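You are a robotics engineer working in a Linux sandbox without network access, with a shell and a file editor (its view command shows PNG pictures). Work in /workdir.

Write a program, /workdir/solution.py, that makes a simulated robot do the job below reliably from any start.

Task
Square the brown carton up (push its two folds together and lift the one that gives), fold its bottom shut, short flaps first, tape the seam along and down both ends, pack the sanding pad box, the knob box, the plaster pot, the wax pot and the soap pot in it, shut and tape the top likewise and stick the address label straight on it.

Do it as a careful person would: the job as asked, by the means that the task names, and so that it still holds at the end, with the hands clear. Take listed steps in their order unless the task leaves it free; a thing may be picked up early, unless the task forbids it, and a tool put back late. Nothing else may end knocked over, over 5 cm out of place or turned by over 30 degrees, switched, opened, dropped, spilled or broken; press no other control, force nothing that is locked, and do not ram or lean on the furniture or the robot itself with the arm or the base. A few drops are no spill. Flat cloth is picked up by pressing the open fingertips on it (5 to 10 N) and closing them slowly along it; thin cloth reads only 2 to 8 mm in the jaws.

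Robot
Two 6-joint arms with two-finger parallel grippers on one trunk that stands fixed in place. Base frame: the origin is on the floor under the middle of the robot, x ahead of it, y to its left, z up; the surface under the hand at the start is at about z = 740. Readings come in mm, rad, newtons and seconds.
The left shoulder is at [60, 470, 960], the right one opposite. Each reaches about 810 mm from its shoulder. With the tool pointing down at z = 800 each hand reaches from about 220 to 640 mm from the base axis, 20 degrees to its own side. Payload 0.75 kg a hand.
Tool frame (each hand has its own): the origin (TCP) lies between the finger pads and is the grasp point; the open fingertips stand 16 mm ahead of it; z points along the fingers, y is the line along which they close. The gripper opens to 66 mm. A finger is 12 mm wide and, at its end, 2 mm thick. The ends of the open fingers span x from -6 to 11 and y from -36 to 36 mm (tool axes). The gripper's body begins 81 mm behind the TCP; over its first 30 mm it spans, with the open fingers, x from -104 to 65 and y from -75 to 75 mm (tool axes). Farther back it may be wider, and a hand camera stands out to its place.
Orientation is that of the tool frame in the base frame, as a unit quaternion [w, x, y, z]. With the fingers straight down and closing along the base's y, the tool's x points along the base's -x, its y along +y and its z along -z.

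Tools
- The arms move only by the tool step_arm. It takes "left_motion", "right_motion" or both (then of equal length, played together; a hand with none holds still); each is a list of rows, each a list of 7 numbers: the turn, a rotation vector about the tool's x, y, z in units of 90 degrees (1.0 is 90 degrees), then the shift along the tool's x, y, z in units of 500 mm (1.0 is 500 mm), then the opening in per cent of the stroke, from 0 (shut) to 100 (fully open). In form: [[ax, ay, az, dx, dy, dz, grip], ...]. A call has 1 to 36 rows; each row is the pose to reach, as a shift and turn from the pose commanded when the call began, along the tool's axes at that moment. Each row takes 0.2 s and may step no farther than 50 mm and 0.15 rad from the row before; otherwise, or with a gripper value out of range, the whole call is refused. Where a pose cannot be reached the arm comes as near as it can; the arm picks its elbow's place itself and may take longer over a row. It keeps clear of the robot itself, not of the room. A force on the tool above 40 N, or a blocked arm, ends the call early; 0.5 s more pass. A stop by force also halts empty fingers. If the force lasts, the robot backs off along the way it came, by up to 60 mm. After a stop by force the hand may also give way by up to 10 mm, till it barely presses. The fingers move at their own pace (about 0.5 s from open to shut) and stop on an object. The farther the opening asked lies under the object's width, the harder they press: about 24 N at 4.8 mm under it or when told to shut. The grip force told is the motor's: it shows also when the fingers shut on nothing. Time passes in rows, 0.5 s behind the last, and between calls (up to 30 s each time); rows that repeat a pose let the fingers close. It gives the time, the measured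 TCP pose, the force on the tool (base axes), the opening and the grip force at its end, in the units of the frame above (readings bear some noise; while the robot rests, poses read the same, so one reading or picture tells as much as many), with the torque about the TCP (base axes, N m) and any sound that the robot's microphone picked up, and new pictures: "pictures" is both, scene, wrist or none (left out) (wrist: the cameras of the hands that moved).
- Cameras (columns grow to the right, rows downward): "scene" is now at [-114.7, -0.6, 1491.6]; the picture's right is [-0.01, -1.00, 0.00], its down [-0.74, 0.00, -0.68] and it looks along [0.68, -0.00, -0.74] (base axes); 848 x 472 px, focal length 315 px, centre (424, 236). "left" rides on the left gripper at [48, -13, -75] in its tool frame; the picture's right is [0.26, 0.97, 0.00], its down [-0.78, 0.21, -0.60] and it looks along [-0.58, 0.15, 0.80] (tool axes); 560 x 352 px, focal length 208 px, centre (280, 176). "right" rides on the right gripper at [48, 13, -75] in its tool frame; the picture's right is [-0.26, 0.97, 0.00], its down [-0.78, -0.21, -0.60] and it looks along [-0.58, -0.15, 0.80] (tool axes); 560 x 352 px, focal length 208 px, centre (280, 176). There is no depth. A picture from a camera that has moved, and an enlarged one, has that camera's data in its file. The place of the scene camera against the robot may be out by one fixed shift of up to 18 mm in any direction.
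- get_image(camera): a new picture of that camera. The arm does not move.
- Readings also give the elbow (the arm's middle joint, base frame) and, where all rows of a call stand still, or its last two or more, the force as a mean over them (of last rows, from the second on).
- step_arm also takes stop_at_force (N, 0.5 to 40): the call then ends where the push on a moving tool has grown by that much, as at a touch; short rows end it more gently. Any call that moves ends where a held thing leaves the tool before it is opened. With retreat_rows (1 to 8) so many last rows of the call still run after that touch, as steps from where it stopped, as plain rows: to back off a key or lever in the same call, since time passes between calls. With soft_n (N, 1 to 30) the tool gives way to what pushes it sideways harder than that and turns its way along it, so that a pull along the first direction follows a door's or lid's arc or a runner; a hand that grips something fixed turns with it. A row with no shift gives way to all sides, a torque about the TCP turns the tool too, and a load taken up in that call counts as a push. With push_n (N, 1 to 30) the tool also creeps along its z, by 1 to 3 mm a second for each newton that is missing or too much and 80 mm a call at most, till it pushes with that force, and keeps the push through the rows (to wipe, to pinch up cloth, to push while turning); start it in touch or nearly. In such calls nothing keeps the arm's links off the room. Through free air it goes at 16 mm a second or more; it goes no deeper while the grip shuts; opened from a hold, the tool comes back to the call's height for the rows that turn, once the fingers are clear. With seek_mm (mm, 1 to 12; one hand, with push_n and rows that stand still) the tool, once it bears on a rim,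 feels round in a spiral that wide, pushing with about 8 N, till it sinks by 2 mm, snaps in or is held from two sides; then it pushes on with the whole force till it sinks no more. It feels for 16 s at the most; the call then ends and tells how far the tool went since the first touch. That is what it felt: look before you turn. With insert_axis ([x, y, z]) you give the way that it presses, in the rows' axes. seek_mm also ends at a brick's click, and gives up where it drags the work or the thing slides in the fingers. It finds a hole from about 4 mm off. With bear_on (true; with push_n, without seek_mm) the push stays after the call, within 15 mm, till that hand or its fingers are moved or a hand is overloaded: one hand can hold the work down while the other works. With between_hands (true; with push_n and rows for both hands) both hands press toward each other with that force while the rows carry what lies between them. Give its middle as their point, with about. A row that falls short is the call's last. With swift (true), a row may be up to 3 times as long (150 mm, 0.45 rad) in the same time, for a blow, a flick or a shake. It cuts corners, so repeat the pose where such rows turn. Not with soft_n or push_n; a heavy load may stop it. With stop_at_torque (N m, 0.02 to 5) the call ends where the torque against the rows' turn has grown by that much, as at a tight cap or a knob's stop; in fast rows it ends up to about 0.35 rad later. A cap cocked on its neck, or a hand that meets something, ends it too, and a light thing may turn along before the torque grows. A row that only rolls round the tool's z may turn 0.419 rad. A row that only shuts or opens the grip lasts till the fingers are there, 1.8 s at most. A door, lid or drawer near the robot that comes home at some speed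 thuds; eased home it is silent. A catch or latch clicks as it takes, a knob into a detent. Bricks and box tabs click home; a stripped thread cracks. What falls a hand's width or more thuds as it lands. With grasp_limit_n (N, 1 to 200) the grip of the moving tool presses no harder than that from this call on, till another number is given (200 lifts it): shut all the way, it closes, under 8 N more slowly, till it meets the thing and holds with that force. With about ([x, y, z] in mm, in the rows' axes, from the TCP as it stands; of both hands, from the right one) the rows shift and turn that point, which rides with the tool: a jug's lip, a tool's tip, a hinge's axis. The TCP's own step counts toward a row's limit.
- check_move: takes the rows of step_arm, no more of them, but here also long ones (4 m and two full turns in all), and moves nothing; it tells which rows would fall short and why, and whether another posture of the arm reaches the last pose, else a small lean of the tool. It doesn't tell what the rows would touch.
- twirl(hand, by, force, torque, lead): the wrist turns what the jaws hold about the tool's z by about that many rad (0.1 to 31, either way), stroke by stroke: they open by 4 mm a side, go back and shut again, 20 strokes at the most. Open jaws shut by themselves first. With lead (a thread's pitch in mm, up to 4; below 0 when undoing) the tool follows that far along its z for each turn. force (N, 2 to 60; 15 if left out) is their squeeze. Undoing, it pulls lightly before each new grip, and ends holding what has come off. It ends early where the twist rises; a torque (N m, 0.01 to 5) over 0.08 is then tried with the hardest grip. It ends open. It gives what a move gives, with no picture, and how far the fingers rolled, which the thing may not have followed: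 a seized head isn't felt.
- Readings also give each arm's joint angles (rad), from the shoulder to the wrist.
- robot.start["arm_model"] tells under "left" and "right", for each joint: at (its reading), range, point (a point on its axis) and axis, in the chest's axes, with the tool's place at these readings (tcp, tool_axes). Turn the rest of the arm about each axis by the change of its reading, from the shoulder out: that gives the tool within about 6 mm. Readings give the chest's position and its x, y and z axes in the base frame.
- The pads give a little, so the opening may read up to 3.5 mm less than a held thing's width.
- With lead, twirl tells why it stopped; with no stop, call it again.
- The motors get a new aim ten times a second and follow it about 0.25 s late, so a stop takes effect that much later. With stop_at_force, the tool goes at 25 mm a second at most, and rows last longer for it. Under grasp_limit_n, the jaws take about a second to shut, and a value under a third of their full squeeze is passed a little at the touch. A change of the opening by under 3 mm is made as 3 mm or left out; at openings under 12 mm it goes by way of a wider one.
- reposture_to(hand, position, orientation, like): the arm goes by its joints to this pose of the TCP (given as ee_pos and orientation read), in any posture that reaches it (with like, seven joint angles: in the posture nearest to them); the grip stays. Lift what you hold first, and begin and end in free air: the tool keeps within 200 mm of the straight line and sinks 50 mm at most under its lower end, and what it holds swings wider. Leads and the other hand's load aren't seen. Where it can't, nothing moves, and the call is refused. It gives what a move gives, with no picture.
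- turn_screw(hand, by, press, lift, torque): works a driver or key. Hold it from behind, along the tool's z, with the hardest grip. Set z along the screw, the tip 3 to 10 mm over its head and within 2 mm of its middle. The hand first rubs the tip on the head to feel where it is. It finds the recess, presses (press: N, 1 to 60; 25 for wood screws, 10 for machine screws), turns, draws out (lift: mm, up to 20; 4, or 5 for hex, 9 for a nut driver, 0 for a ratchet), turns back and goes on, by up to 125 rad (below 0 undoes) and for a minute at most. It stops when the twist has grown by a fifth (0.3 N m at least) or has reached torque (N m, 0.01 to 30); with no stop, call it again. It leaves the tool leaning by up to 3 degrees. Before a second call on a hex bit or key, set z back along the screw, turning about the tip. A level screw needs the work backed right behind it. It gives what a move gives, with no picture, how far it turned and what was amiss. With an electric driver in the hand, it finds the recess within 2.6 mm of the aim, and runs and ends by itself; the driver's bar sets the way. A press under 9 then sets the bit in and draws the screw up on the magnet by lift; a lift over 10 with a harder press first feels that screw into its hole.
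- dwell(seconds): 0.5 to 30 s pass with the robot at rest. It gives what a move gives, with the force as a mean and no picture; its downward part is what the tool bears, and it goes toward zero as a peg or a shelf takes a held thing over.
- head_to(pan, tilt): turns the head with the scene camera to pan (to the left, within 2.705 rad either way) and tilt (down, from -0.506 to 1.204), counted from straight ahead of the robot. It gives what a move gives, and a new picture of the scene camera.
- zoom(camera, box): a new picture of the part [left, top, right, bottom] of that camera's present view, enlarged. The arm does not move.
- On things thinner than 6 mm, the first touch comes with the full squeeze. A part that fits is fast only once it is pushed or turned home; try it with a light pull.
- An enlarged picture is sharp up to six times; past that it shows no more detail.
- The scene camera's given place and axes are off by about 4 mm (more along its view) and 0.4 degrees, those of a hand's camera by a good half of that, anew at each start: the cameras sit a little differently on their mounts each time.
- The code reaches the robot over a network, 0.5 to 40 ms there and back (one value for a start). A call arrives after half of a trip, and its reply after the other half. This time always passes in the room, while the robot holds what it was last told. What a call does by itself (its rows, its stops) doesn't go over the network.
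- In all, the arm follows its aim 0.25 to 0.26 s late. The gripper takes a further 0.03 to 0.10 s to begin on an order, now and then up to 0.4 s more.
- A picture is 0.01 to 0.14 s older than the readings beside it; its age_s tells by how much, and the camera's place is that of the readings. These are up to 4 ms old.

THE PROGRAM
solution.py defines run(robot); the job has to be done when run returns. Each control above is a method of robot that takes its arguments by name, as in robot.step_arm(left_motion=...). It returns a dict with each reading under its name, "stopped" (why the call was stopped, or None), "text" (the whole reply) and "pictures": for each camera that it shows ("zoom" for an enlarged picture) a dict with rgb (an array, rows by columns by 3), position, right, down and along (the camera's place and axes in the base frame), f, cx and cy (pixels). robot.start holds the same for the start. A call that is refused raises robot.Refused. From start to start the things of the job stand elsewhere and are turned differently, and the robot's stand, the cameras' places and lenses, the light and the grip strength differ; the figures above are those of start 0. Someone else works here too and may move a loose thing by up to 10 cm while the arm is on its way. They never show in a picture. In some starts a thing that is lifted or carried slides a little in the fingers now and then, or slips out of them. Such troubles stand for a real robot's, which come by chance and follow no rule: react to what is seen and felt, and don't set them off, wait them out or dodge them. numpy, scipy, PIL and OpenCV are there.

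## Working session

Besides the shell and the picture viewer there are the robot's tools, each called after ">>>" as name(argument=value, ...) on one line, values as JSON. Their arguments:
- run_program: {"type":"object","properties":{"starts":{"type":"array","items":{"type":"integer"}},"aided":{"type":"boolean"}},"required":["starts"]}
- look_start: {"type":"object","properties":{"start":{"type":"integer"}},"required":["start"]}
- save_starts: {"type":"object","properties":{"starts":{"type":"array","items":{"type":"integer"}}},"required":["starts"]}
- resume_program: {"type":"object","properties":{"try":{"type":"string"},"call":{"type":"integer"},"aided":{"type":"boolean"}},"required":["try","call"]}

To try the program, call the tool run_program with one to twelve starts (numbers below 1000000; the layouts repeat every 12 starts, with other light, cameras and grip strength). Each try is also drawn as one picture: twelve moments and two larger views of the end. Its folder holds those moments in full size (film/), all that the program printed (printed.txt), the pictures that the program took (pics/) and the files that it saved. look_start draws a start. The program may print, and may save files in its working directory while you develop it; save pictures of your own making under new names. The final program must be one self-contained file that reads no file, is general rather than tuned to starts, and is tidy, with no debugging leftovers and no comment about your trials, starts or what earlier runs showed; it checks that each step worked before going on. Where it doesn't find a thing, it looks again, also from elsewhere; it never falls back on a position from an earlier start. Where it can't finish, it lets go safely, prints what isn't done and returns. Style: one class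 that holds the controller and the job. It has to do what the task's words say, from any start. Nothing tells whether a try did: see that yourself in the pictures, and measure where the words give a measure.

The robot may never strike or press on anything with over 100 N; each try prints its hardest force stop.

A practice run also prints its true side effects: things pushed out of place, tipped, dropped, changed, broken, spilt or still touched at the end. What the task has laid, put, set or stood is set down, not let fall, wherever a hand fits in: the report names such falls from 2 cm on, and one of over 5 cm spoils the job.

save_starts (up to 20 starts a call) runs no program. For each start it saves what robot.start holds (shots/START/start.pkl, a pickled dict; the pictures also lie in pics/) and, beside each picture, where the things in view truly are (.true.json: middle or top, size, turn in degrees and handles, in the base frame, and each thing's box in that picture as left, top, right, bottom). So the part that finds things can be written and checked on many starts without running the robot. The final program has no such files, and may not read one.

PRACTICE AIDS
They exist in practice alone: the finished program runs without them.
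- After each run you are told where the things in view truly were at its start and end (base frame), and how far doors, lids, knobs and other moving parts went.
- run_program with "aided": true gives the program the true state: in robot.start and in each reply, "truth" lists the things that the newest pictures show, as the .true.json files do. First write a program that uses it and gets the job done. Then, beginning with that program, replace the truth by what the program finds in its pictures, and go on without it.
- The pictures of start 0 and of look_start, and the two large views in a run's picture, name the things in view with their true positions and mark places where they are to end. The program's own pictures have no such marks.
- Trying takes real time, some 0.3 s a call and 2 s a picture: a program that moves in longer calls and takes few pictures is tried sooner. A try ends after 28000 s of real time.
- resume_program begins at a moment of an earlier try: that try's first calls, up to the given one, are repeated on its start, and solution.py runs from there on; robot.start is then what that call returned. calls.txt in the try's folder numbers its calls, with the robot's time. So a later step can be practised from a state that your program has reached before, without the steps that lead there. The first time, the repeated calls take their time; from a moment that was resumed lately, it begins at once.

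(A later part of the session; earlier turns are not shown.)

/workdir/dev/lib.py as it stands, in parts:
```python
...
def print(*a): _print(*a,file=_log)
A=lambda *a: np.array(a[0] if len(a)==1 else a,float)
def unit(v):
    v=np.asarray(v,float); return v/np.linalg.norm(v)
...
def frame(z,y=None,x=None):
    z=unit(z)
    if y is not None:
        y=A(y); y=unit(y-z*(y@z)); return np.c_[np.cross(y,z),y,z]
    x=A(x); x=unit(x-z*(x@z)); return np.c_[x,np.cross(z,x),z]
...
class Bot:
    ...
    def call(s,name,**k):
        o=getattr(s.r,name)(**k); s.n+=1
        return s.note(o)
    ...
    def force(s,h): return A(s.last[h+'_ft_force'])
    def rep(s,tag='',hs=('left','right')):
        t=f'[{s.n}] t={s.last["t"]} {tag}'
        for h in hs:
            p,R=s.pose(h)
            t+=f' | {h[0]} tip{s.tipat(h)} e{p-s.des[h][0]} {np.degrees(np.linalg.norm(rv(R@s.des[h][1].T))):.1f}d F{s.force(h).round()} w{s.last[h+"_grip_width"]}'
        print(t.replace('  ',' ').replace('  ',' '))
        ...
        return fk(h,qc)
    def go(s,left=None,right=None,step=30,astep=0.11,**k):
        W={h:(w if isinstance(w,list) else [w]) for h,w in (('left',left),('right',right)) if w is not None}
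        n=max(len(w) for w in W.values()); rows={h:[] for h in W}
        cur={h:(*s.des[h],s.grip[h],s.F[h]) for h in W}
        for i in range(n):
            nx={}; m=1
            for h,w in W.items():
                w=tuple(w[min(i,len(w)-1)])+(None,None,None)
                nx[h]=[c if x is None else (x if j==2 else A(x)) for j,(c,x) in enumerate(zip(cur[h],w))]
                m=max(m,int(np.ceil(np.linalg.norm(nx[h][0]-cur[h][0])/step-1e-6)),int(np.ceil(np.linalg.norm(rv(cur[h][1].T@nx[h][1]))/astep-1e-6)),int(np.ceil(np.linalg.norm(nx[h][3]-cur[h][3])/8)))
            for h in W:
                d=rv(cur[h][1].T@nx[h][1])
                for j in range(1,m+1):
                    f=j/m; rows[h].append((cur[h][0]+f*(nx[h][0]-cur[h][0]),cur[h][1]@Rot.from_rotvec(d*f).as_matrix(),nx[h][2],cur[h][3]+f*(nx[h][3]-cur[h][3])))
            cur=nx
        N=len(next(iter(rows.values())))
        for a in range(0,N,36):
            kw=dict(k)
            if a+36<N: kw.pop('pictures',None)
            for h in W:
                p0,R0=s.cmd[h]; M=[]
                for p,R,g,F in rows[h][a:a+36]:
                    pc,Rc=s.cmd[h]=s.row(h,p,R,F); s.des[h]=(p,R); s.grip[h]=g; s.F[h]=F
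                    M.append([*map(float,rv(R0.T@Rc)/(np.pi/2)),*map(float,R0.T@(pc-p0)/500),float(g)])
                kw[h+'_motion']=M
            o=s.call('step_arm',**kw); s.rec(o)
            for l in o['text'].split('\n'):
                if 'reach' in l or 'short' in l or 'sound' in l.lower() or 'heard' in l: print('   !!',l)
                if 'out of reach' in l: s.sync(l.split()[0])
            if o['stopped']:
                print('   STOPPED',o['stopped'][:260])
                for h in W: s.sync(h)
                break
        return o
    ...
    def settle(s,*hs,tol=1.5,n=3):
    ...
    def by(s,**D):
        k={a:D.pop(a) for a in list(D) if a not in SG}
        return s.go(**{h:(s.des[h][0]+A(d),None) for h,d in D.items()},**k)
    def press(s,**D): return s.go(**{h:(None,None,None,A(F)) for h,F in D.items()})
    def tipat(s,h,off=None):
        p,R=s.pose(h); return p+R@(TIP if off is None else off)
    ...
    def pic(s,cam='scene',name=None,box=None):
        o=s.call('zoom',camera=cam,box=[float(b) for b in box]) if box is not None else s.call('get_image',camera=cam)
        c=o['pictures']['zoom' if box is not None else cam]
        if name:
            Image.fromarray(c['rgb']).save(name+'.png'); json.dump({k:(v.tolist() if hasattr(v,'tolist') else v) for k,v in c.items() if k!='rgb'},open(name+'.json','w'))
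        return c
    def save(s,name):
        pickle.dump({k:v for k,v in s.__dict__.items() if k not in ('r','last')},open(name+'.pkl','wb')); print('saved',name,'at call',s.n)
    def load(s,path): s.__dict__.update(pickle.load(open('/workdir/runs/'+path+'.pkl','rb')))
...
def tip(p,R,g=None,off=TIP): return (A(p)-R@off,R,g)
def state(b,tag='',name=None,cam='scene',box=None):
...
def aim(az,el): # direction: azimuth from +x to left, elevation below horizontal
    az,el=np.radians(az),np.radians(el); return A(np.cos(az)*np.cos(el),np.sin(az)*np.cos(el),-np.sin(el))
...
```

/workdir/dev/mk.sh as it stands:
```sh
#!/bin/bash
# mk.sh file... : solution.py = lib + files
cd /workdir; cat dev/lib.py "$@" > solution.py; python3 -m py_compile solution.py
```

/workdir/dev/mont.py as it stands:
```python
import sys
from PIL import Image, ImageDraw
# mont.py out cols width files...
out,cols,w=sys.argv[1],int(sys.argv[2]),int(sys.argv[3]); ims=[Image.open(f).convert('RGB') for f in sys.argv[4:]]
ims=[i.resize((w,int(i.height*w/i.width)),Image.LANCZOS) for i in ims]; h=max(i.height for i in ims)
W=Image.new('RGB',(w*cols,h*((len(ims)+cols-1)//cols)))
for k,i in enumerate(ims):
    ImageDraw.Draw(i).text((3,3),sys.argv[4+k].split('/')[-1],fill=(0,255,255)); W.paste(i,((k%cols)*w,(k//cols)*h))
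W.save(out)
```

View /workdir/tmp/a.png

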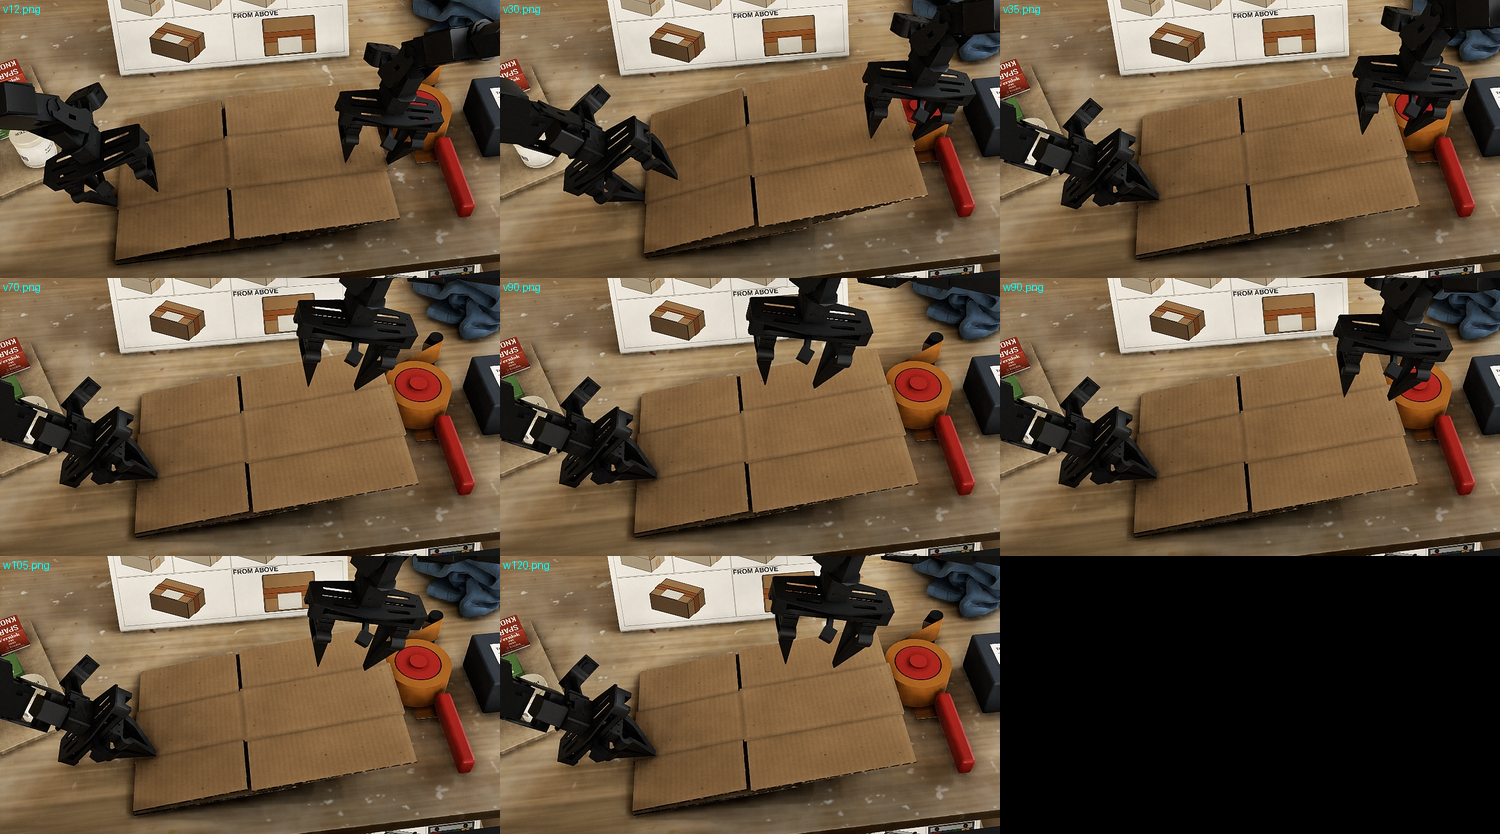

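```bash
cd /workdir && python3 - <<'EOF'
import re
s=open('dev/lib.py').read()
s=s.replace("def go(s,left=None,right=None,step=30,astep=0.11,**k):","def go(s,left=None,right=None,step=30,astep=0.11,ramp=False,**k):")
s=s.replace("as_matrix(),nx[h][2],cur[h][3]","as_matrix(),cur[h][2]+f*(nx[h][2]-cur[h][2]) if ramp else nx[h][2],cur[h][3]")
s=s.replace("if 'reach' in l or 'short' in l or 'sound' in l.lower() or 'heard' in l: print('   !!',l)","if not o['stopped'] and not l.startswith(('t:','left_','right_','chest','head')) and l.strip(): print('   !!',l[:300])")
open('dev/lib.py','w').write(s)
EOF
cat > dev/e1.py <<'EOF'
def run(robot):
    b=Bot(robot); b.load('015_start6/s0'); x=402; zl=741.5; zr=740.3
    def L(y,z,lean=15,g=100): return tip([x,y,z],frame(aim(-90,90-lean),y=Y),g,A(2,.33*g,16))
    RR=frame(aim(90,75),y=Y); OR=A(2,-33,16)
    Rr=lambda y,z: tip([x,y,z],RR,100,OR)
    def rp(t): 
        print(f'[{b.n}]',t,'L',b.tipat('left',A(2,b.last['left_grip_width']/2,16)),b.force('left').round(),'R',b.tipat('right',OR),b.force('right').round())
    box=[270,150,510,330]
    b.go(left=L(199,zl+3.5),right=Rr(-210,zr+8.5),step=3); rp('in')
    b.press(left=[0,-4,0],right=[0,4,0]); b.press(left=[0,-10,0],right=[0,10,0]); rp('10')
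    def W(th,P,lean,g=100):
        t=np.radians(th); c,s=np.cos(t),np.sin(t)
        yh=max(-215+62*c/s if 170*s>62 else -215+170*c,-100); yh=min(yh,-42)
        d=unit([0,240+170*c,-170*s])
        return dict(left=(*L(yh+240+2*s,zl+4-min(th/3,5),lean,g),-P*Y),right=(*Rr(yh-170*c,zr+3+170*s),P*d))
    for th,P,lean,g in ((7,10,15,100),(12,10,22,100),(20,8,30,100),(28,5,40,100),(35,3,46,100),(35,3,46,0),(50,2,46,0),(70,1,46,0),(90,0,46,0)):
        b.go(**W(th,P,lean,g),step=4 if g==0 and th==35 else 8,ramp=True); rp(th); state(b,'',f'v{th}',box=box)
        if th>15 and b.truth['brown carton left wall']['now']<10: return
    b.save('s1')
    for th in (90,105,120):
        b.go(**W(th,0,46,0),step=8); rp(th); state(b,'',None,box=box)
        b.go(**W(th-40,0,46,0),step=8); rp('back'); state(b,'',f'w{th}',box=box)
EOF
dev/mk.sh dev/e1.py
```

```text
(no output)
```

>>> resume_program(try="015_start6", call=8, aided=true)

```text
start 6: the program ran to its end; ended at 51 s after 33 calls; force stops 0; side effects: parcel right is still touched; picture: runs/017_start6/film.png
truly, at the start (base frame, mm): brown carton middle [435.0, 80.0, 742.0], turned -90.0 degrees; sanding pad box middle [567.0, 392.0, 766.0], turned 114.0 degrees; brown carton inside top [390.0, 80.0, 828.0], turned -90.0 degrees; knob box middle [665.0, 388.0, 769.0], turned 114.0 degrees; plaster pot middle [502.0, 317.0, 780.0], turned 114.0 degrees; wax pot middle [630.0, 466.0, 769.0], turned 114.0 degrees; soap pot middle [467.0, 396.0, 783.0], turned 114.0 degrees; address label middle [439.0, -445.0, 815.0], turned -90.0 degrees; brown carton back bottom flap middle [341.0, -90.0, 752.0], turned to 0.0 degrees (shut 90.0, open 0.0); brown carton back wall middle [435.0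, -90.0, 752.0], turned to 178.0 degrees (shut 90.0, open 0.0); brown carton front bottom flap middle [341.0, 80.0, 742.0], turned to 0.0 degrees (shut 90.0, open 0.0); brown carton left bottom flap middle [345.0, 115.0, 749.0], turned to 0.0 degrees (shut 90.0, open 0.0); brown carton back top flap middle [529.0, -90.0, 752.0], turned to 0.0 degrees (shut 90.0, open 0.0); brown carton left wall middle [435.0, 115.0, 749.0], turned to 2.0 degrees (shut 90.0, open 0.0); brown carton front top flap middle [529.0, 80.0, 742.0], turned to 0.0 degrees (shut 90.0, open 0.0); brown carton left top flap middle [525.0, 115.0, 749.0], turned to 0.0 degrees (shut 90.0, open 0.0)
truly, at the end (base frame, mm): brown carton middle [427.0, -24.0, 742.0], turned -91.0 degrees; sanding pad box middle [567.0, 392.0, 766.0], turned 114.0 degrees; knob box middle [665.0, 388.0, 769.0], turned 114.0 degrees; plaster pot middle [502.0, 317.0, 780.0], turned 114.0 degrees; wax pot middle [630.0, 466.0, 769.0], turned 114.0 degrees; soap pot middle [467.0, 396.0, 783.0], turned 114.0 degrees; address label middle [439.0, -445.0, 815.0], turned -90.0 degrees; brown carton left wall middle [429.0, 105.0, 828.0], turned to 95.0 degrees (shut 90.0, open 0.0); brown carton back wall middle [427.0, -9.0, 915.0], turned to 85.0 degrees (shut 90.0, open 0.0); brown carton left bottom flap middle [339.0, 107.0, 828.0], turned to -0.0 degrees (shut 90.0, open 0.0); brown carton right wall middle [425.0, -138.0, 829.0], turned to 95.0 degrees (shut 90.0, open 0.0); brown carton back bottom flap middle [334.0, -8.0, 915.0], turned to 0.0 degrees (shut 90.0, open 0.0); brown carton right bottom flap middle [335.0, -137.0, 828.0], turned to -0.0 degrees (shut 90.0, open 0.0); brown carton left top flap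 middle [519.0, 104.0, 828.0], turned to -0.0 degrees (shut 90.0, open 0.0); brown carton back top flap middle [521.0, -11.0, 915.0], turned to 0.0 degrees (shut 90.0, open 0.0); brown carton right top flap middle [515.0, -140.0, 828.0], turned to -0.0 degrees (shut 90.0, open 0.0)
truly, parts that move: brown carton back bottom flap turns from 90 (shut) to 0 (open) degrees: 0 at the start, 0 to 0 on the way, 0 at the end; brown carton back wall turns from 90 (shut) to 0 (open) degrees: 178 at the start, 45 to 178 on the way, 85 at the end; brown carton front bottom flap turns from 90 (shut) to 0 (open) degrees: 0 at the start, 0 to 0.1 on the way, 0.1 at the end; brown carton left bottom flap turns from 90 (shut) to 0 (open) degrees: 0 at the start, 0 to 0 on the way, -0 at the end; brown carton back top flap turns from 90 (shut) to 0 (open) degrees: 0 at the start, 0 to 0 on the way, 0 at the end; brown carton left wall turns from 90 (shut) to 0 (open) degrees: 2 at the start, 2 to 135 on the way, 95 at the end; brown carton front top flap turns from 90 (shut) to 0 (open) degrees: 0 at the start, 0 to 0 on the way, 0 at the end; brown carton left top flap turns from 90 (shut) to 0 (open) degrees: 0 at the start, 0 to 0 on the way, -0 at the end
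```

```bash
cd /workdir && cat runs/017_start6/log.txt; cd runs/017_start6; python3 ../../dev/mont.py ../../tmp/a.png 3 500 $(ls v20.png v35.png v70.png v90.png w90.png w120.png)
```

```text
   !! left joints allow a turn about the tool's z of: [3.316, -2.618]
   !! right joints allow a turn about the tool's z of: [2.618, -3.316]
[9] in L [403.5 202.9 745.9] [-6.  4.  1.] R [ 402.7 -211.1  748.9] [-4. -4.  2.]
   !! left joints allow a turn about the tool's z of: [3.316, -2.618]
   !! right joints allow a turn about the tool's z of: [2.618, -3.316]
   !! left joints allow a turn about the tool's z of: [3.316, -2.618]
   !! right joints allow a turn about the tool's z of: [2.618, -3.316]
[11] 10 L [401.8 201.5 745.8] [-3. 18.  3.] R [ 401.9 -210.7  748.7] [ -1. -16.   2.]
   !! left joints allow a turn about the tool's z of: [3.316, -2.618]
   !! right joints allow a turn about the tool's z of: [2.618, -3.316]
[12] 7 L [401.9 199.  745.1] [-6. 20.  6.] R [ 395.6 -212.5  760.5] [  4. -10.  -4.]
      carton [433.0, 74.0, 742.0] yaw -90.0 tilt 0 in [388.0, 75.0, 828.0] -90.0 bbf:0 bw:174 fbf:0 lbf:0 ltf:0 lw:6 rbf:0
   !! left joints allow a turn about the tool's z of: [3.142, -2.967]
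   !! right joints allow a turn about the tool's z of: [2.618, -3.316]
[14] 12 L [403.5 192.6 744.9] [ 6. 12.  4.] R [ 396.5 -215.5  774.7] [ -1. -14.  -3.]
      carton [433.0, 70.0, 742.0] yaw -90.0 tilt 0 in [389.0, 70.0, 828.0] -90.0 bbf:0 bw:169 fbf:0 lbf:0 ltf:0 lw:11 rbf:0
   !! left joints allow a turn about the tool's z of: [2.793, -3.142]
   !! right joints allow a turn about the tool's z of: [2.618, -3.316]
[16] 20 L [404.9 185.4 746.5] [4. 8. 3.] R [ 398.3 -214.4  799.1] [ -0. -10.  -2.]
      carton [434.0, 64.0, 742.0] yaw -90.0 tilt 0 in [389.0, 65.0, 828.0] -90.0 bbf:0 bw:161 fbf:0 lbf:0 ltf:0 lw:19 rbf:0
   !! left joints allow a turn about the tool's z of: [2.443, -3.491]
   !! right joints allow a turn about the tool's z of: [2.618, -3.316]
[18] 28 L [412.5 146.2 748.3] [-6. 12. 11.] R [ 397.5 -244.7  821.5] [ 4. -1. -3.]
      carton [437.0, 25.0, 743.0] yaw -91.0 tilt 1 in [392.0, 27.0, 830.0] -91.0 bbf:0 bw:154 fbf:0 lbf:0 ltf:0 lw:26 rbf:0
   !! left joints allow a turn about the tool's z of: [2.269, -3.665]
   !! right joints allow a turn about the tool's z of: [2.618, -3.316]
[20] 35 L [414.6 142.9 749.6] [2. 3. 8.] R [ 400.8 -241.3  840. ] [ 1. -5. -4.]
      carton [438.0, 22.0, 746.0] yaw -90.0 tilt 2 in [393.0, 26.0, 833.0] -90.0 bbf:0 bw:151 fbf:0 lbf:0 ltf:0 lw:29 rbf:0
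   !! left joints allow a turn about the tool's z of: [2.094, -3.84]
   !! right joints allow a turn about the tool's z of: [2.618, -3.316]
[22] 35 L [410.  136.8 753.5] [-0.  6. 13.] R [ 402.4 -242.4  842.2] [-2. -6. -2.]
      carton [434.0, 15.0, 742.0] yaw -89.0 tilt 0 in [390.0, 14.0, 828.0] -89.0 bbf:0 bw:144 fbf:0 lbf:0 ltf:0 lw:36 rbf:0
   !! left joints allow a turn about the tool's z of: [2.094, -3.84]
   !! right joints allow a turn about the tool's z of: [2.443, -3.491]
[24] 50 L [409.9 137.8 753.3] [-1.  3. 12.] R [ 402.6 -213.6  873.3] [-0. -3. -2.]
      carton [434.0, 15.0, 742.0] yaw -89.0 tilt 0 in [390.0, 14.0, 828.0] -89.0 bbf:0 bw:130 fbf:0 lbf:0 ltf:0 lw:50 rbf:0 rw:50
   !! left joints allow a turn about the tool's z of: [2.094, -3.84]
   !! right joints allow a turn about the tool's z of: [2.443, -3.665]
[26] 70 L [408.7 139.9 747.7] [ 1. -2.  5.] R [ 402.8 -161.6  902.6] [-5. -7. -0.]
      carton [435.0, 18.0, 742.0] yaw -89.0 tilt 0 in [390.0, 17.0, 829.0] -89.0 bbf:0 bw:111 fbf:0 lbf:0 ltf:0 lw:69 rbf:0 rw:69
   !! left joints allow a turn about the tool's z of: [2.094, -3.84]
   !! right joints allow a turn about the tool's z of: [2.269, -3.665]
[28] 90 L [408.7 139.9 747.6] [ 2. -2.  6.] R [ 403.1 -104.3  914.1] [-6. -8.  0.]
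      carton [435.0, 18.0, 743.0] yaw -89.0 tilt 0 in [391.0, 16.0, 829.0] -89.0 bbf:0 bw:90 fbf:0 lbf:0 ltf:0 lw:90 rbf:0 rw:90
saved s1 at call 29
   !! left joints allow a turn about the tool's z of: [2.094, -3.84]
   !! right joints allow a turn about the tool's z of: [2.269, -3.665]
[30] 90 L [408.7 139.9 747.6] [ 3. -2.  6.] R [ 403.3 -103.8  914.2] [-5. -6.  2.]
      carton [435.0, 18.0, 743.0] yaw -89.0 tilt 0 in [391.0, 16.0, 829.0] -89.0 bbf:0 bw:90 fbf:0 lbf:0 ltf:0 lw:90 rbf:0 rw:90
   !! left joints allow a turn about the tool's z of: [2.094, -3.84]
   !! right joints allow a turn about the tool's z of: [2.618, -3.491]
[32] back L [408.7 139.9 747.6] [ 1. -0.  5.] R [ 402.8 -211.   872.8] [ 6.  3. -0.]
      carton [435.0, 19.0, 742.0] yaw -89.0 tilt 0 in [390.0, 18.0, 828.0] -89.0 bbf:0 bw:130 fbf:0 lbf:0 ltf:0 lw:50 rbf:0 rw:50
   !! left joints allow a turn about the tool's z of: [2.094, -3.84]
   !! right joints allow a turn about the tool's z of: [2.269, -3.84]
[34] 105 L [409.9 142.9 747.5] [2. 1. 6.] R [409.4 -67.7 903.7] [ -6. -12.  -1.]
      carton [438.0, -13.0, 749.0] yaw -86.0 tilt 3 in [395.0, -20.0, 836.0] -86.0 bbf:0 btf:0 bw:64 lbf:0 ltf:0 lw:116 rbf:0 rw:116
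   !! left joints allow a turn about the tool's z of: [2.094, -3.84]
   !! right joints allow a turn about the tool's z of: [2.443, -3.491]
[36] back L [409.9 142.8 747.5] [2. 0. 7.] R [ 408.8 -177.   907.9] [ 4. -0. 10.]
      carton [437.0, -11.0, 742.0] yaw -87.0 tilt 1 in [391.0, -14.0, 829.0] -87.0 bbf:0 btf:0 bw:105 lbf:0 ltf:0 lw:75 rbf:0 rw:75
   !! left joints allow a turn about the tool's z of: [2.094, -3.84]
   !! right joints allow a turn about the tool's z of: [2.094, -3.84]
[38] 120 L [411.8 146.8 747.5] [-2.  7.  7.] R [429.5 -50.  883.4] [ -9. -26.  -0.]
      carton [441.0, -41.0, 758.0] yaw -86.0 tilt 6 in [403.0, -51.0, 847.0] -86.0 bbf:0 btf:0 bw:45 lbf:0 ltf:0 lw:135 rbf:0 rw:135
   !! left joints allow a turn about the tool's z of: [2.094, -3.84]
   !! right joints allow a turn about the tool's z of: [2.269, -3.665]
[40] back L [411.8 146.8 747.4] [-1.  4. 10.] R [ 402.3 -128.2  913.3] [5. 6. 3.]
      carton [427.0, -24.0, 742.0] yaw -91.0 tilt 0 in [383.0, -23.0, 828.0] -91.0 bbf:0 btf:0 bw:85 lbf:0 ltf:0 lw:95 rbf:0 rw:95
```

View /workdir/tmp/a.png

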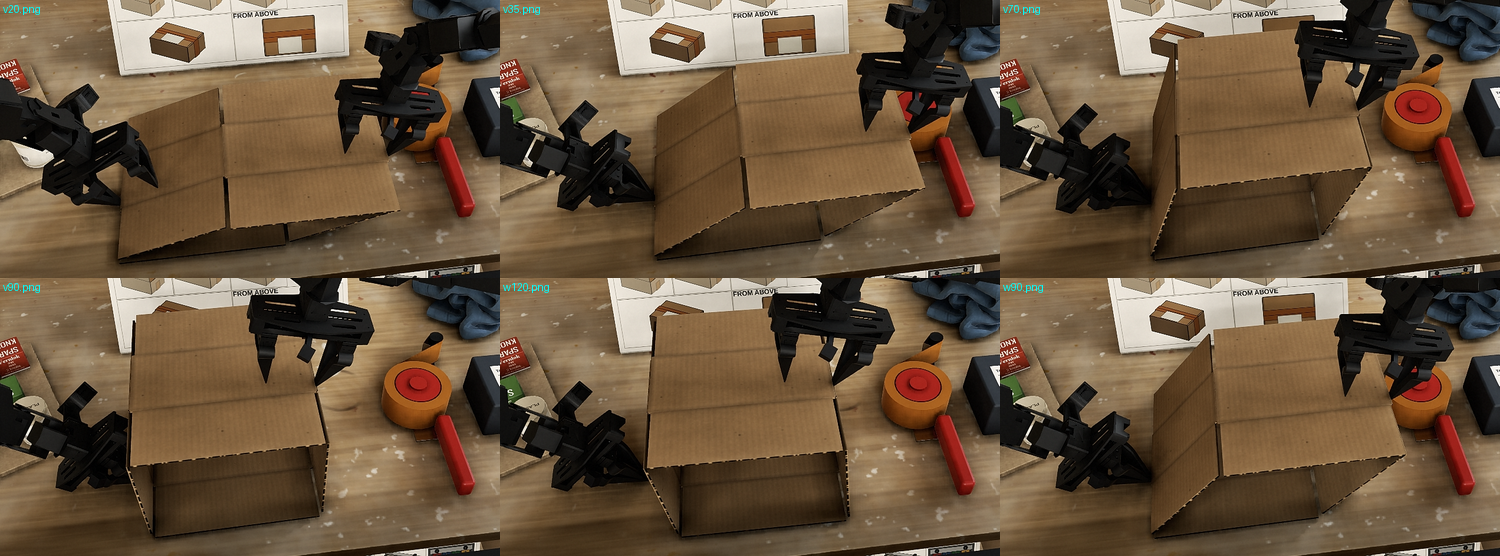

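```bash
cd /workdir && python3 - <<'EOF'
s=open('dev/lib.py').read()
s=s.replace("l.startswith(('t:','left_','right_','chest','head'))","l.startswith(('t:','left_','right_','chest','head','left joints','right joints'))")
open('dev/lib.py','w').write(s)
EOF
cat > dev/e1.py <<'EOF'
def run(robot):
    b=Bot(robot); b.grip['left']=0
    box=[270,150,510,330]
    b.by(right=[0,-40,5],step=8); state(b,'rel40',None,box=box)
    b.by(right=[0,-60,5],step=8); state(b,'rel100',None,box=box)
    b.by(right=[0,0,60],left=[0,40,40]); state(b,'free','v0',box=box)
    b.call('dwell',seconds=10); state(b,'10s',None,box=box)
    b.call('dwell',seconds=30); state(b,'40s',None,box=box)
    b.save('s')
EOF
dev/mk.sh dev/e1.py; tail -3 runs/017_start6/calls.txt
```

```text
39 47.6 s zoom
40 51.1 s step_arm
41 51.1 s zoom
```

>>> resume_program(try="017_start6", call=41, aided=true)

```text
start 6: the program ran to its end; ended at 97 s after 10 calls; force stops 0; side effects: none; picture: runs/018_start6/film.png
truly, at the start (base frame, mm): brown carton middle [435.0, 80.0, 742.0], turned -90.0 degrees; sanding pad box middle [567.0, 392.0, 766.0], turned 114.0 degrees; brown carton inside top [390.0, 80.0, 828.0], turned -90.0 degrees; knob box middle [665.0, 388.0, 769.0], turned 114.0 degrees; plaster pot middle [502.0, 317.0, 780.0], turned 114.0 degrees; wax pot middle [630.0, 466.0, 769.0], turned 114.0 degrees; soap pot middle [467.0, 396.0, 783.0], turned 114.0 degrees; address label middle [439.0, -445.0, 815.0], turned -90.0 degrees; brown carton back bottom flap middle [341.0, -90.0, 752.0], turned to 0.0 degrees (shut 90.0, open 0.0); brown carton back wall middle [435.0, -90.0, 752.0], turned to 178.0 degrees (shut 90.0, open 0.0); brown carton front bottom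 flap middle [341.0, 80.0, 742.0], turned to 0.0 degrees (shut 90.0, open 0.0); brown carton left bottom flap middle [345.0, 115.0, 749.0], turned to 0.0 degrees (shut 90.0, open 0.0); brown carton back top flap middle [529.0, -90.0, 752.0], turned to 0.0 degrees (shut 90.0, open 0.0); brown carton left wall middle [435.0, 115.0, 749.0], turned to 2.0 degrees (shut 90.0, open 0.0); brown carton front top flap middle [529.0, 80.0, 742.0], turned to 0.0 degrees (shut 90.0, open 0.0); brown carton left top flap middle [525.0, 115.0, 749.0], turned to 0.0 degrees (shut 90.0, open 0.0)
truly, at the end (base frame, mm): brown carton middle [427.0, -24.0, 742.0], turned -91.0 degrees; sanding pad box middle [567.0, 392.0, 766.0], turned 114.0 degrees; knob box middle [665.0, 388.0, 769.0], turned 114.0 degrees; plaster pot middle [502.0, 317.0, 780.0], turned 114.0 degrees; wax pot middle [630.0, 466.0, 769.0], turned 114.0 degrees; soap pot middle [467.0, 396.0, 783.0], turned 114.0 degrees; address label middle [439.0, -445.0, 815.0], turned -90.0 degrees; brown carton left wall middle [429.0, 75.0, 826.0], turned to 74.6 degrees (shut 90.0, open 0.0); brown carton left bottom flap middle [339.0, 77.0, 826.0], turned to -0.0 degrees (shut 90.0, open 0.0); brown carton back wall middle [427.0, -69.0, 909.0], turned to 105.4 degrees (shut 90.0, open 0.0); brown carton left top flap middle [519.0, 74.0, 826.0], turned to -0.0 degrees (shut 90.0, open 0.0); brown carton back bottom flap middle [333.0, -68.0, 909.0], turned to 0.0 degrees (shut 90.0, open 0.0); brown carton right wall middle [425.0, -168.0, 825.0], turned to 74.6 degrees (shut 90.0, open 0.0); brown carton right bottom flap middle [335.0, -167.0, 825.0], turned to -0.0 degrees (shut 90.0, open 0.0); brown carton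 back top flap middle [520.0, -71.0, 909.0], turned to 0.0 degrees (shut 90.0, open 0.0); brown carton right top flap middle [515.0, -170.0, 825.0], turned to -0.0 degrees (shut 90.0, open 0.0)
truly, parts that move: brown carton back bottom flap turns from 90 (shut) to 0 (open) degrees: 0 at the start, 0 to 0 on the way, 0 at the end; brown carton back wall turns from 90 (shut) to 0 (open) degrees: 178 at the start, 45 to 178 on the way, 105.4 at the end; brown carton front bottom flap turns from 90 (shut) to 0 (open) degrees: 0 at the start, 0 to 1 on the way, 0.9 at the end; brown carton left bottom flap turns from 90 (shut) to 0 (open) degrees: 0 at the start, 0 to 0 on the way, -0 at the end; brown carton back top flap turns from 90 (shut) to 0 (open) degrees: 0 at the start, 0 to 0 on the way, 0 at the end; brown carton left wall turns from 90 (shut) to 0 (open) degrees: 2 at the start, 2 to 135 on the way, 74.6 at the end; brown carton front top flap turns from 90 (shut) to 0 (open) degrees: 0 at the start, 0 to 1.2 on the way, 1.2 at the end; brown carton left top flap turns from 90 (shut) to 0 (open) degrees: 0 at the start, 0 to 0 on the way, -0 at the end
```

```bash
cd /workdir && cat runs/018_start6/log.txt
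```

```text
     rel40 carton [427.0, -24.0, 742.0] yaw -91.0 tilt 0 in [383.0, -23.0, 828.0] -91.0 bbf:0 btf:0 bw:102 lbf:0 ltf:0 lw:78 rbf:0 rw:78
     rel100 carton [427.0, -24.0, 742.0] yaw -91.0 tilt 0 in [383.0, -23.0, 828.0] -91.0 bbf:0 btf:0 bw:105 lbf:0 ltf:0 lw:75 rbf:0 rw:75
     free carton [427.0, -24.0, 742.0] yaw -91.0 tilt 0 in [383.0, -23.0, 828.0] -91.0 bbf:0 btf:0 bw:105 lbf:0 ltf:0 lw:75 rbf:0 rw:75
     10s carton [427.0, -24.0, 742.0] yaw -91.0 tilt 0 in [383.0, -23.0, 828.0] -91.0 bbf:0 btf:0 bw:105 lbf:0 ltf:0 lw:75 rbf:0 rw:75
     40s carton [427.0, -24.0, 742.0] yaw -91.0 tilt 0 in [383.0, -23.0, 828.0] -91.0 bbf:0 btf:0 bw:105 lbf:0 ltf:0 lw:75 rbf:0 rw:75
saved s at call 10
```

```bash
cd /workdir
grep -h -o '{[^{]*tape gun[^}]*}' -r shots/*/pics/*scene.true.json | head -3; python3 - <<'EOF'
import json,glob
for f in sorted(glob.glob('shots/*/pics/*.true.json'))[:40]:
    for t in json.load(open(f)):
        if 'gun' in t['name'] or 'tape' in t['name']: print(f,t)
EOF
python3 dev/mont.py tmp/a.png 2 800 runs/005_start6/v0.png runs/005_start6/v1.png runs/005_start6/v2.png runs/005_start6/v3.png
```

```text
{"name": "red tape gun", "centre": [421.0, -292.0, 769.0], "size": [307.0, 125.0, 58.0], "yaw": 3.0, "tilt": 0, "foot_top_z": [740.0, 798.0], "handles": [[329.0, -314.0, 769.0]], "box": [545, 183, 608, 305]}
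{"name": "red tape gun", "centre": [453.0, -270.0, 769.0], "size": [307.0, 125.0, 58.0], "yaw": -4.0, "tilt": 0, "foot_top_z": [740.0, 798.0], "handles": [[358.0, -282.0, 769.0]], "box": [481, 203, 535, 314]}Traceback (most recent call last):
  File "<stdin>", line 4, in <module>
TypeError: string indices must be integers, not 'str'
```

View /workdir/tmp/a.png

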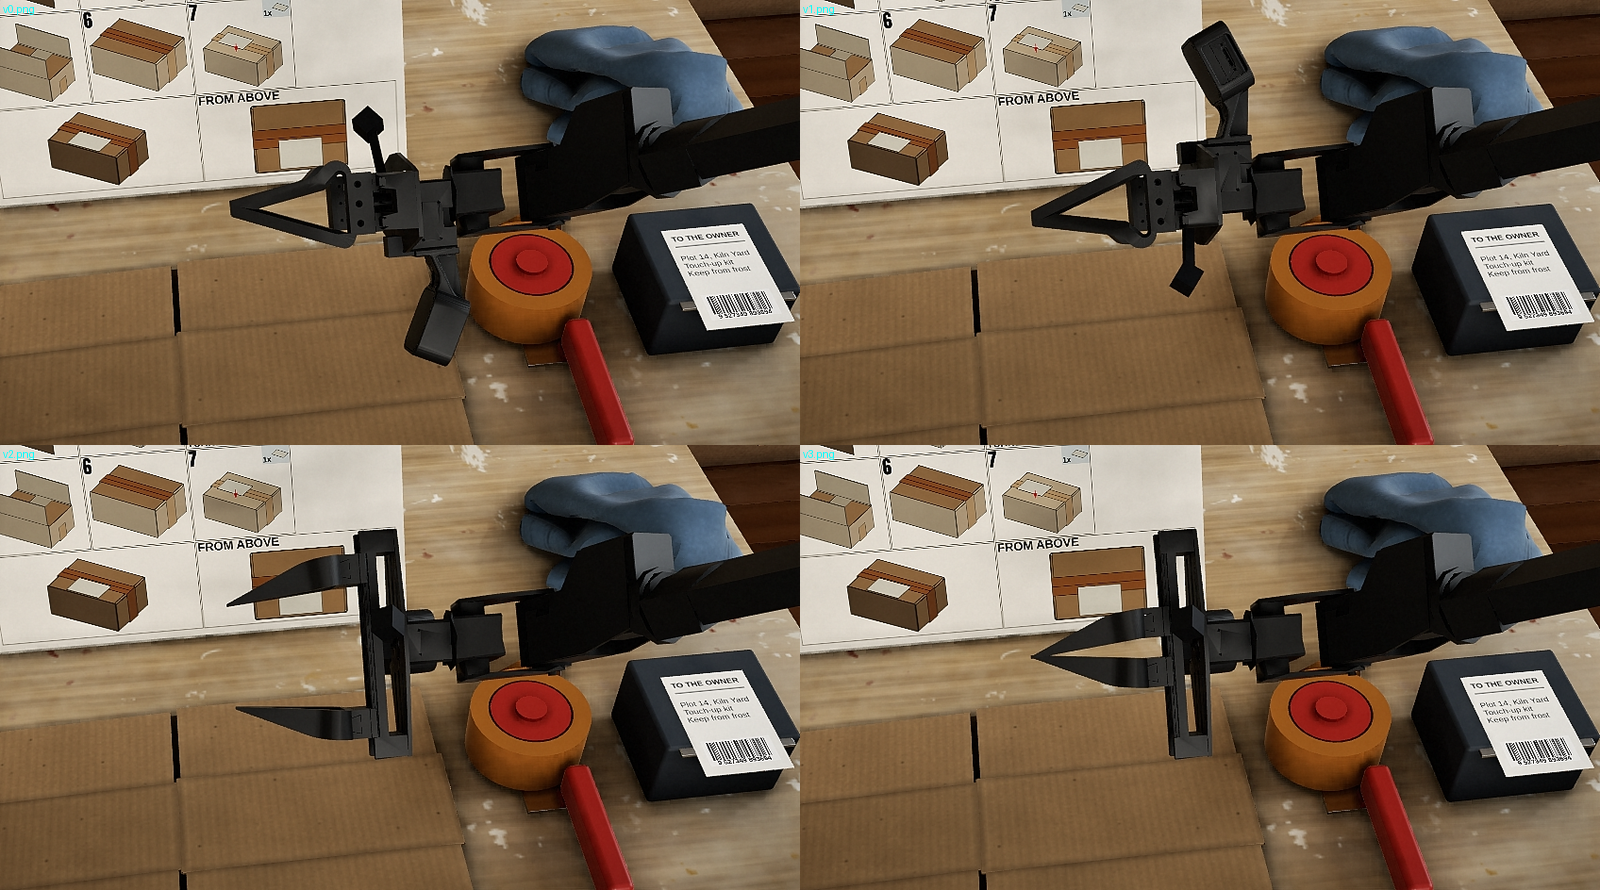

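```bash
cd /workdir && python3 dev/mont.py tmp/a.png 2 800 runs/004_start5/v0.png runs/004_start5/v1.png runs/004_start5/v2.png runs/004_start5/v3.png; python3 -c "
from PIL import Image
print(Image.open('runs/004_start5/v0.png').size)"
```

```text
(560, 352)
```

View /workdir/tmp/a.png

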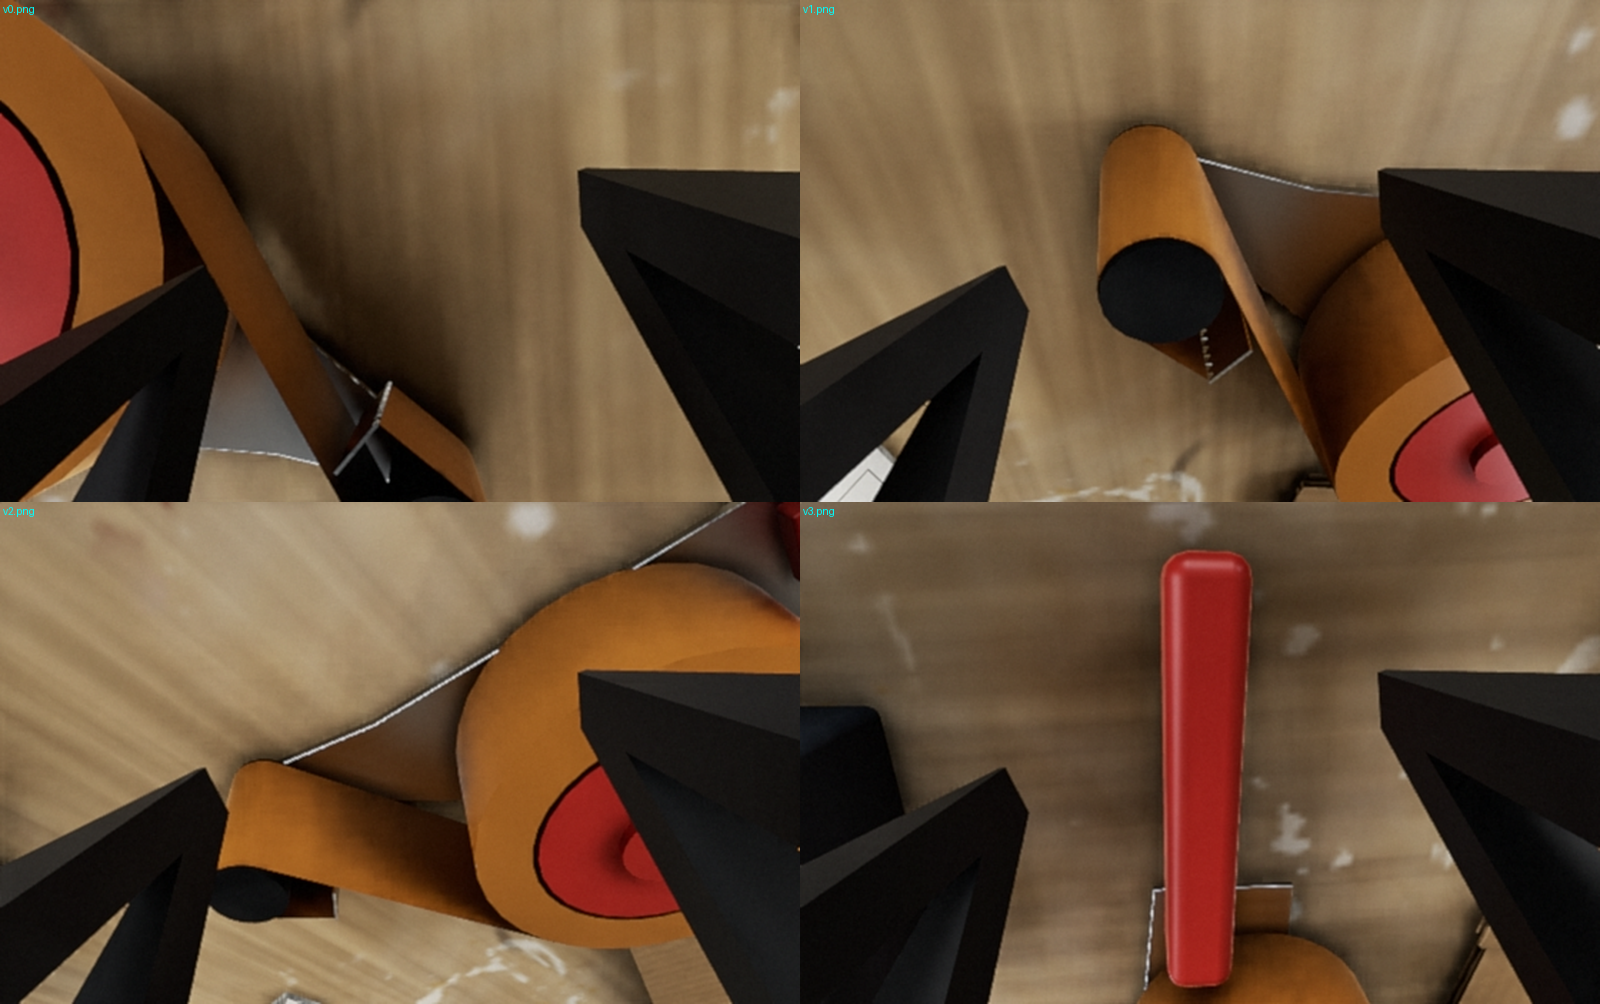

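```bash
cd /workdir && cat > dev/e1.py <<'EOF'
def run(robot):
    b=Bot(robot); b.grip['left']=0
    box=[270,150,510,330]
    b.call('dwell',seconds=20); state(b,'held',None,box=box)
    b.by(right=[-25,-70,32],step=8);b.by(right=[0,-80,5],step=8); state(b,'rel',None,box=box)
    b.by(right=[0,0,60],left=[0,40,40]); state(b,'free','v0',box=box)
    b.save('s')
    # gun
    h='right'; G=A(454,-300,769); R=frame(-Z,x=-X); g=G+A(-52,-18.5,0)
    b.go(right=(g+A(0,0,190),R,70),left=([330,260,1030],R)); b.go(right=(g+A(0,0,40),R,70)); b.settle(h); b.pic(h,'g0')
    b.go(right=(g+A(0,0,2),R,70),step=10); b.settle(h); b.rep('at',[h]); b.save('s1')
    b.go(right=(None,None,0)); b.rep('shut',[h]); print(b.last['right_gripper_force']); b.pic(h,'g1')
    o=b.call('dwell',seconds=1); print(o['right_ft_force'],o['right_moment'])
    b.by(right=[0,0,30],step=5); b.rep('up30',[h]); b.pic(h,'g2'); print(b.truth.get('red tape gun'))
    b.by(right=[0,0,120],step=15); b.rep('up150',[h]); b.pic(h,'g3'); b.pic('scene','g4',[400,120,680,330]); print(b.truth.get('red tape gun'))
    o=b.call('dwell',seconds=2); print(o['right_ft_force'],o['right_moment'])
    b.pic('scene','g5',[400,120,680,330]); print(b.truth.get('red tape gun'))
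EOF
dev/mk.sh dev/e1.py
```

```text
(no output)
```

>>> resume_program(try="017_start6", call=38, aided=true)

```text
start 6: the program ran to its end; ended at 94 s after 27 calls; force stops 0; side effects: parcel gun is still touched; picture: runs/019_start6/film.png
truly, at the start (base frame, mm): brown carton middle [435.0, 80.0, 742.0], turned -90.0 degrees; sanding pad box middle [567.0, 392.0, 766.0], turned 114.0 degrees; brown carton inside top [390.0, 80.0, 828.0], turned -90.0 degrees; knob box middle [665.0, 388.0, 769.0], turned 114.0 degrees; plaster pot middle [502.0, 317.0, 780.0], turned 114.0 degrees; wax pot middle [630.0, 466.0, 769.0], turned 114.0 degrees; soap pot middle [467.0, 396.0, 783.0], turned 114.0 degrees; address label middle [439.0, -445.0, 815.0], turned -90.0 degrees; brown carton back bottom flap middle [341.0, -90.0, 752.0], turned to 0.0 degrees (shut 90.0, open 0.0); brown carton back wall middle [435.0, -90.0, 752.0], turned to 178.0 degrees (shut 90.0, open 0.0); brown carton front bottom flap middle [341.0, 80.0, 742.0], turned to 0.0 degrees (shut 90.0, open 0.0); brown carton left bottom flap middle [345.0, 115.0, 749.0], turned to 0.0 degrees (shut 90.0, open 0.0); brown carton back top flap middle [529.0, -90.0, 752.0], turned to 0.0 degrees (shut 90.0, open 0.0); brown carton left wall middle [435.0, 115.0, 749.0], turned to 2.0 degrees (shut 90.0, open 0.0); brown carton front top flap middle [529.0, 80.0, 742.0], turned to 0.0 degrees (shut 90.0, open 0.0); brown carton left top flap middle [525.0, 115.0, 749.0], turned to 0.0 degrees (shut 90.0, open 0.0)
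truly, at the end (base frame, mm): brown carton middle [422.0, -17.0, 742.0], turned -93.0 degrees; sanding pad box middle [567.0, 392.0, 766.0], turned 114.0 degrees; knob box middle [665.0, 388.0, 769.0], turned 114.0 degrees; plaster pot middle [502.0, 317.0, 780.0], turned 114.0 degrees; soap pot middle [467.0, 396.0, 783.0], turned 114.0 degrees; address label middle [439.0, -445.0, 815.0], turned -90.0 degrees; red tape gun middle [445.0, -319.0, 871.0], turned -2.0 degrees; label feeder middle [465.0, -445.0, 777.0], turned -90.0 degrees; brown carton right wall middle [416.0, -144.0, 828.0], turned to 86.3 degrees (shut 90.0, open 0.0); brown carton right bottom flap middle [326.0, -140.0, 828.0], turned to -0.0 degrees (shut 90.0, open 0.0); brown carton right top flap middle [506.0, -148.0, 828.0], turned to -0.0 degrees (shut 90.0, open 0.0); brown carton left bottom flap middle [337.0, 104.0, 829.0], turned to -0.0 degrees (shut 90.0, open 0.0); brown carton left wall middle [427.0, 100.0, 829.0], turned to 86.3 degrees (shut 90.0, open 0.0); brown carton back bottom flap middle [327.0, -23.0, 915.0], turned to 0.0 degrees (shut 90.0, open 0.0); brown carton back wall middle [421.0, -27.0, 915.0], turned to 93.7 degrees (shut 90.0, open 0.0); brown carton left top flap middle [517.0, 96.0, 829.0], turned to -0.0 degrees (shut 90.0, open 0.0)
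truly, parts that move: brown carton back bottom flap turns from 90 (shut) to 0 (open) degrees: 0 at the start, 0 to 0 on the way, 0 at the end; brown carton back wall turns from 90 (shut) to 0 (open) degrees: 178 at the start, 45 to 178 on the way, 93.7 at the end; brown carton front bottom flap turns from 90 (shut) to 0 (open) degrees: 0 at the start, 0 to 1 on the way, 0.9 at the end; brown carton left bottom flap turns from 90 (shut) to 0 (open) degrees: 0 at the start, 0 to 0 on the way, -0 at the end; brown carton back top flap turns from 90 (shut) to 0 (open) degrees: 0 at the start, 0 to 0 on the way, 0 at the end; brown carton left wall turns from 90 (shut) to 0 (open) degrees: 2 at the start, 2 to 135 on the way, 86.3 at the end; brown carton front top flap turns from 90 (shut) to 0 (open) degrees: 0 at the start, 0 to 0.9 on the way, 0.9 at the end; brown carton left top flap turns from 90 (shut) to 0 (open) degrees: 0 at the start, 0 to 0 on the way, -0 at the end
```

```bash
cd /workdir && cat runs/019_start6/log.txt; cd runs/019_start6; python3 ../../dev/mont.py ../../tmp/a.png 3 500 g0.png g1.png g2.png g3.png g4.png g5.png
```

```text
     held carton [432.0, -39.0, 759.0] yaw -88.0 tilt 6 in [393.0, -47.0, 849.0] -88.0 bbf:0 btf:0 bw:45 lbf:0 ltf:0 lw:135 rbf:0 rw:135
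     rel carton [422.0, -17.0, 742.0] yaw -93.0 tilt 0 in [377.0, -15.0, 828.0] -93.0 bbf:0 bw:94 lbf:0 ltf:0 lw:86 rbf:0 rtf:0 rw:86
     free carton [422.0, -17.0, 742.0] yaw -93.0 tilt 0 in [377.0, -15.0, 828.0] -93.0 bbf:0 btf:0 bw:94 lbf:0 ltf:0 lw:86 rbf:0 rw:86
saved s at call 7
[17] t=84.4 at | r tip[ 400. -317.9 756. ] e[0.1 0.6 1. ] 0.3d F[-0. 0. -3.] w46.1
saved s1 at call 17
[18] t=85.3 shut | r tip[ 400.6 -318.5 756.3] e[0.6 0. 1.3] 0.3d F[0. 0. 0.] w21.8
33.1
[1.0, 0.5, 0.1] [-0.04, 0.18, 0.03]
[21] t=88.6 up30 | r tip[ 399.3 -321.6 782.9] e[-0.6 -3. -2.1] 0.5d F[ 2. 2. -8.] w21.8
{'name': 'red tape gun', 'centre': [459.0, -304.0, 788.0], 'size': [307.0, 125.0, 58.0], 'yaw': 1.0, 'tilt': 7, 'foot_top_z': [739.0, 836.0], 'handles': [[367.0, -323.0, 800.0]]}
[23] t=90.9 up150 | r tip[ 394. -334.5 900.9] e[ -5.9 -15.6 -4.1] 2.2d F[ 2. 0. -9.] w21.8
{'name': 'red tape gun', 'centre': [444.0, -319.0, 871.0], 'size': [307.0, 125.0, 58.0], 'yaw': -2.0, 'tilt': 40, 'foot_top_z': [747.0, 994.0], 'handles': [[373.0, -334.0, 932.0]]}
[0.8, 1.2, -7.8] [-0.02, 0.21, 0.05]
{'name': 'red tape gun', 'centre': [445.0, -319.0, 871.0], 'size': [307.0, 125.0, 58.0], 'yaw': -2.0, 'tilt': 40, 'foot_top_z': [748.0, 994.0], 'handles': [[373.0, -334.0, 932.0]]}
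```

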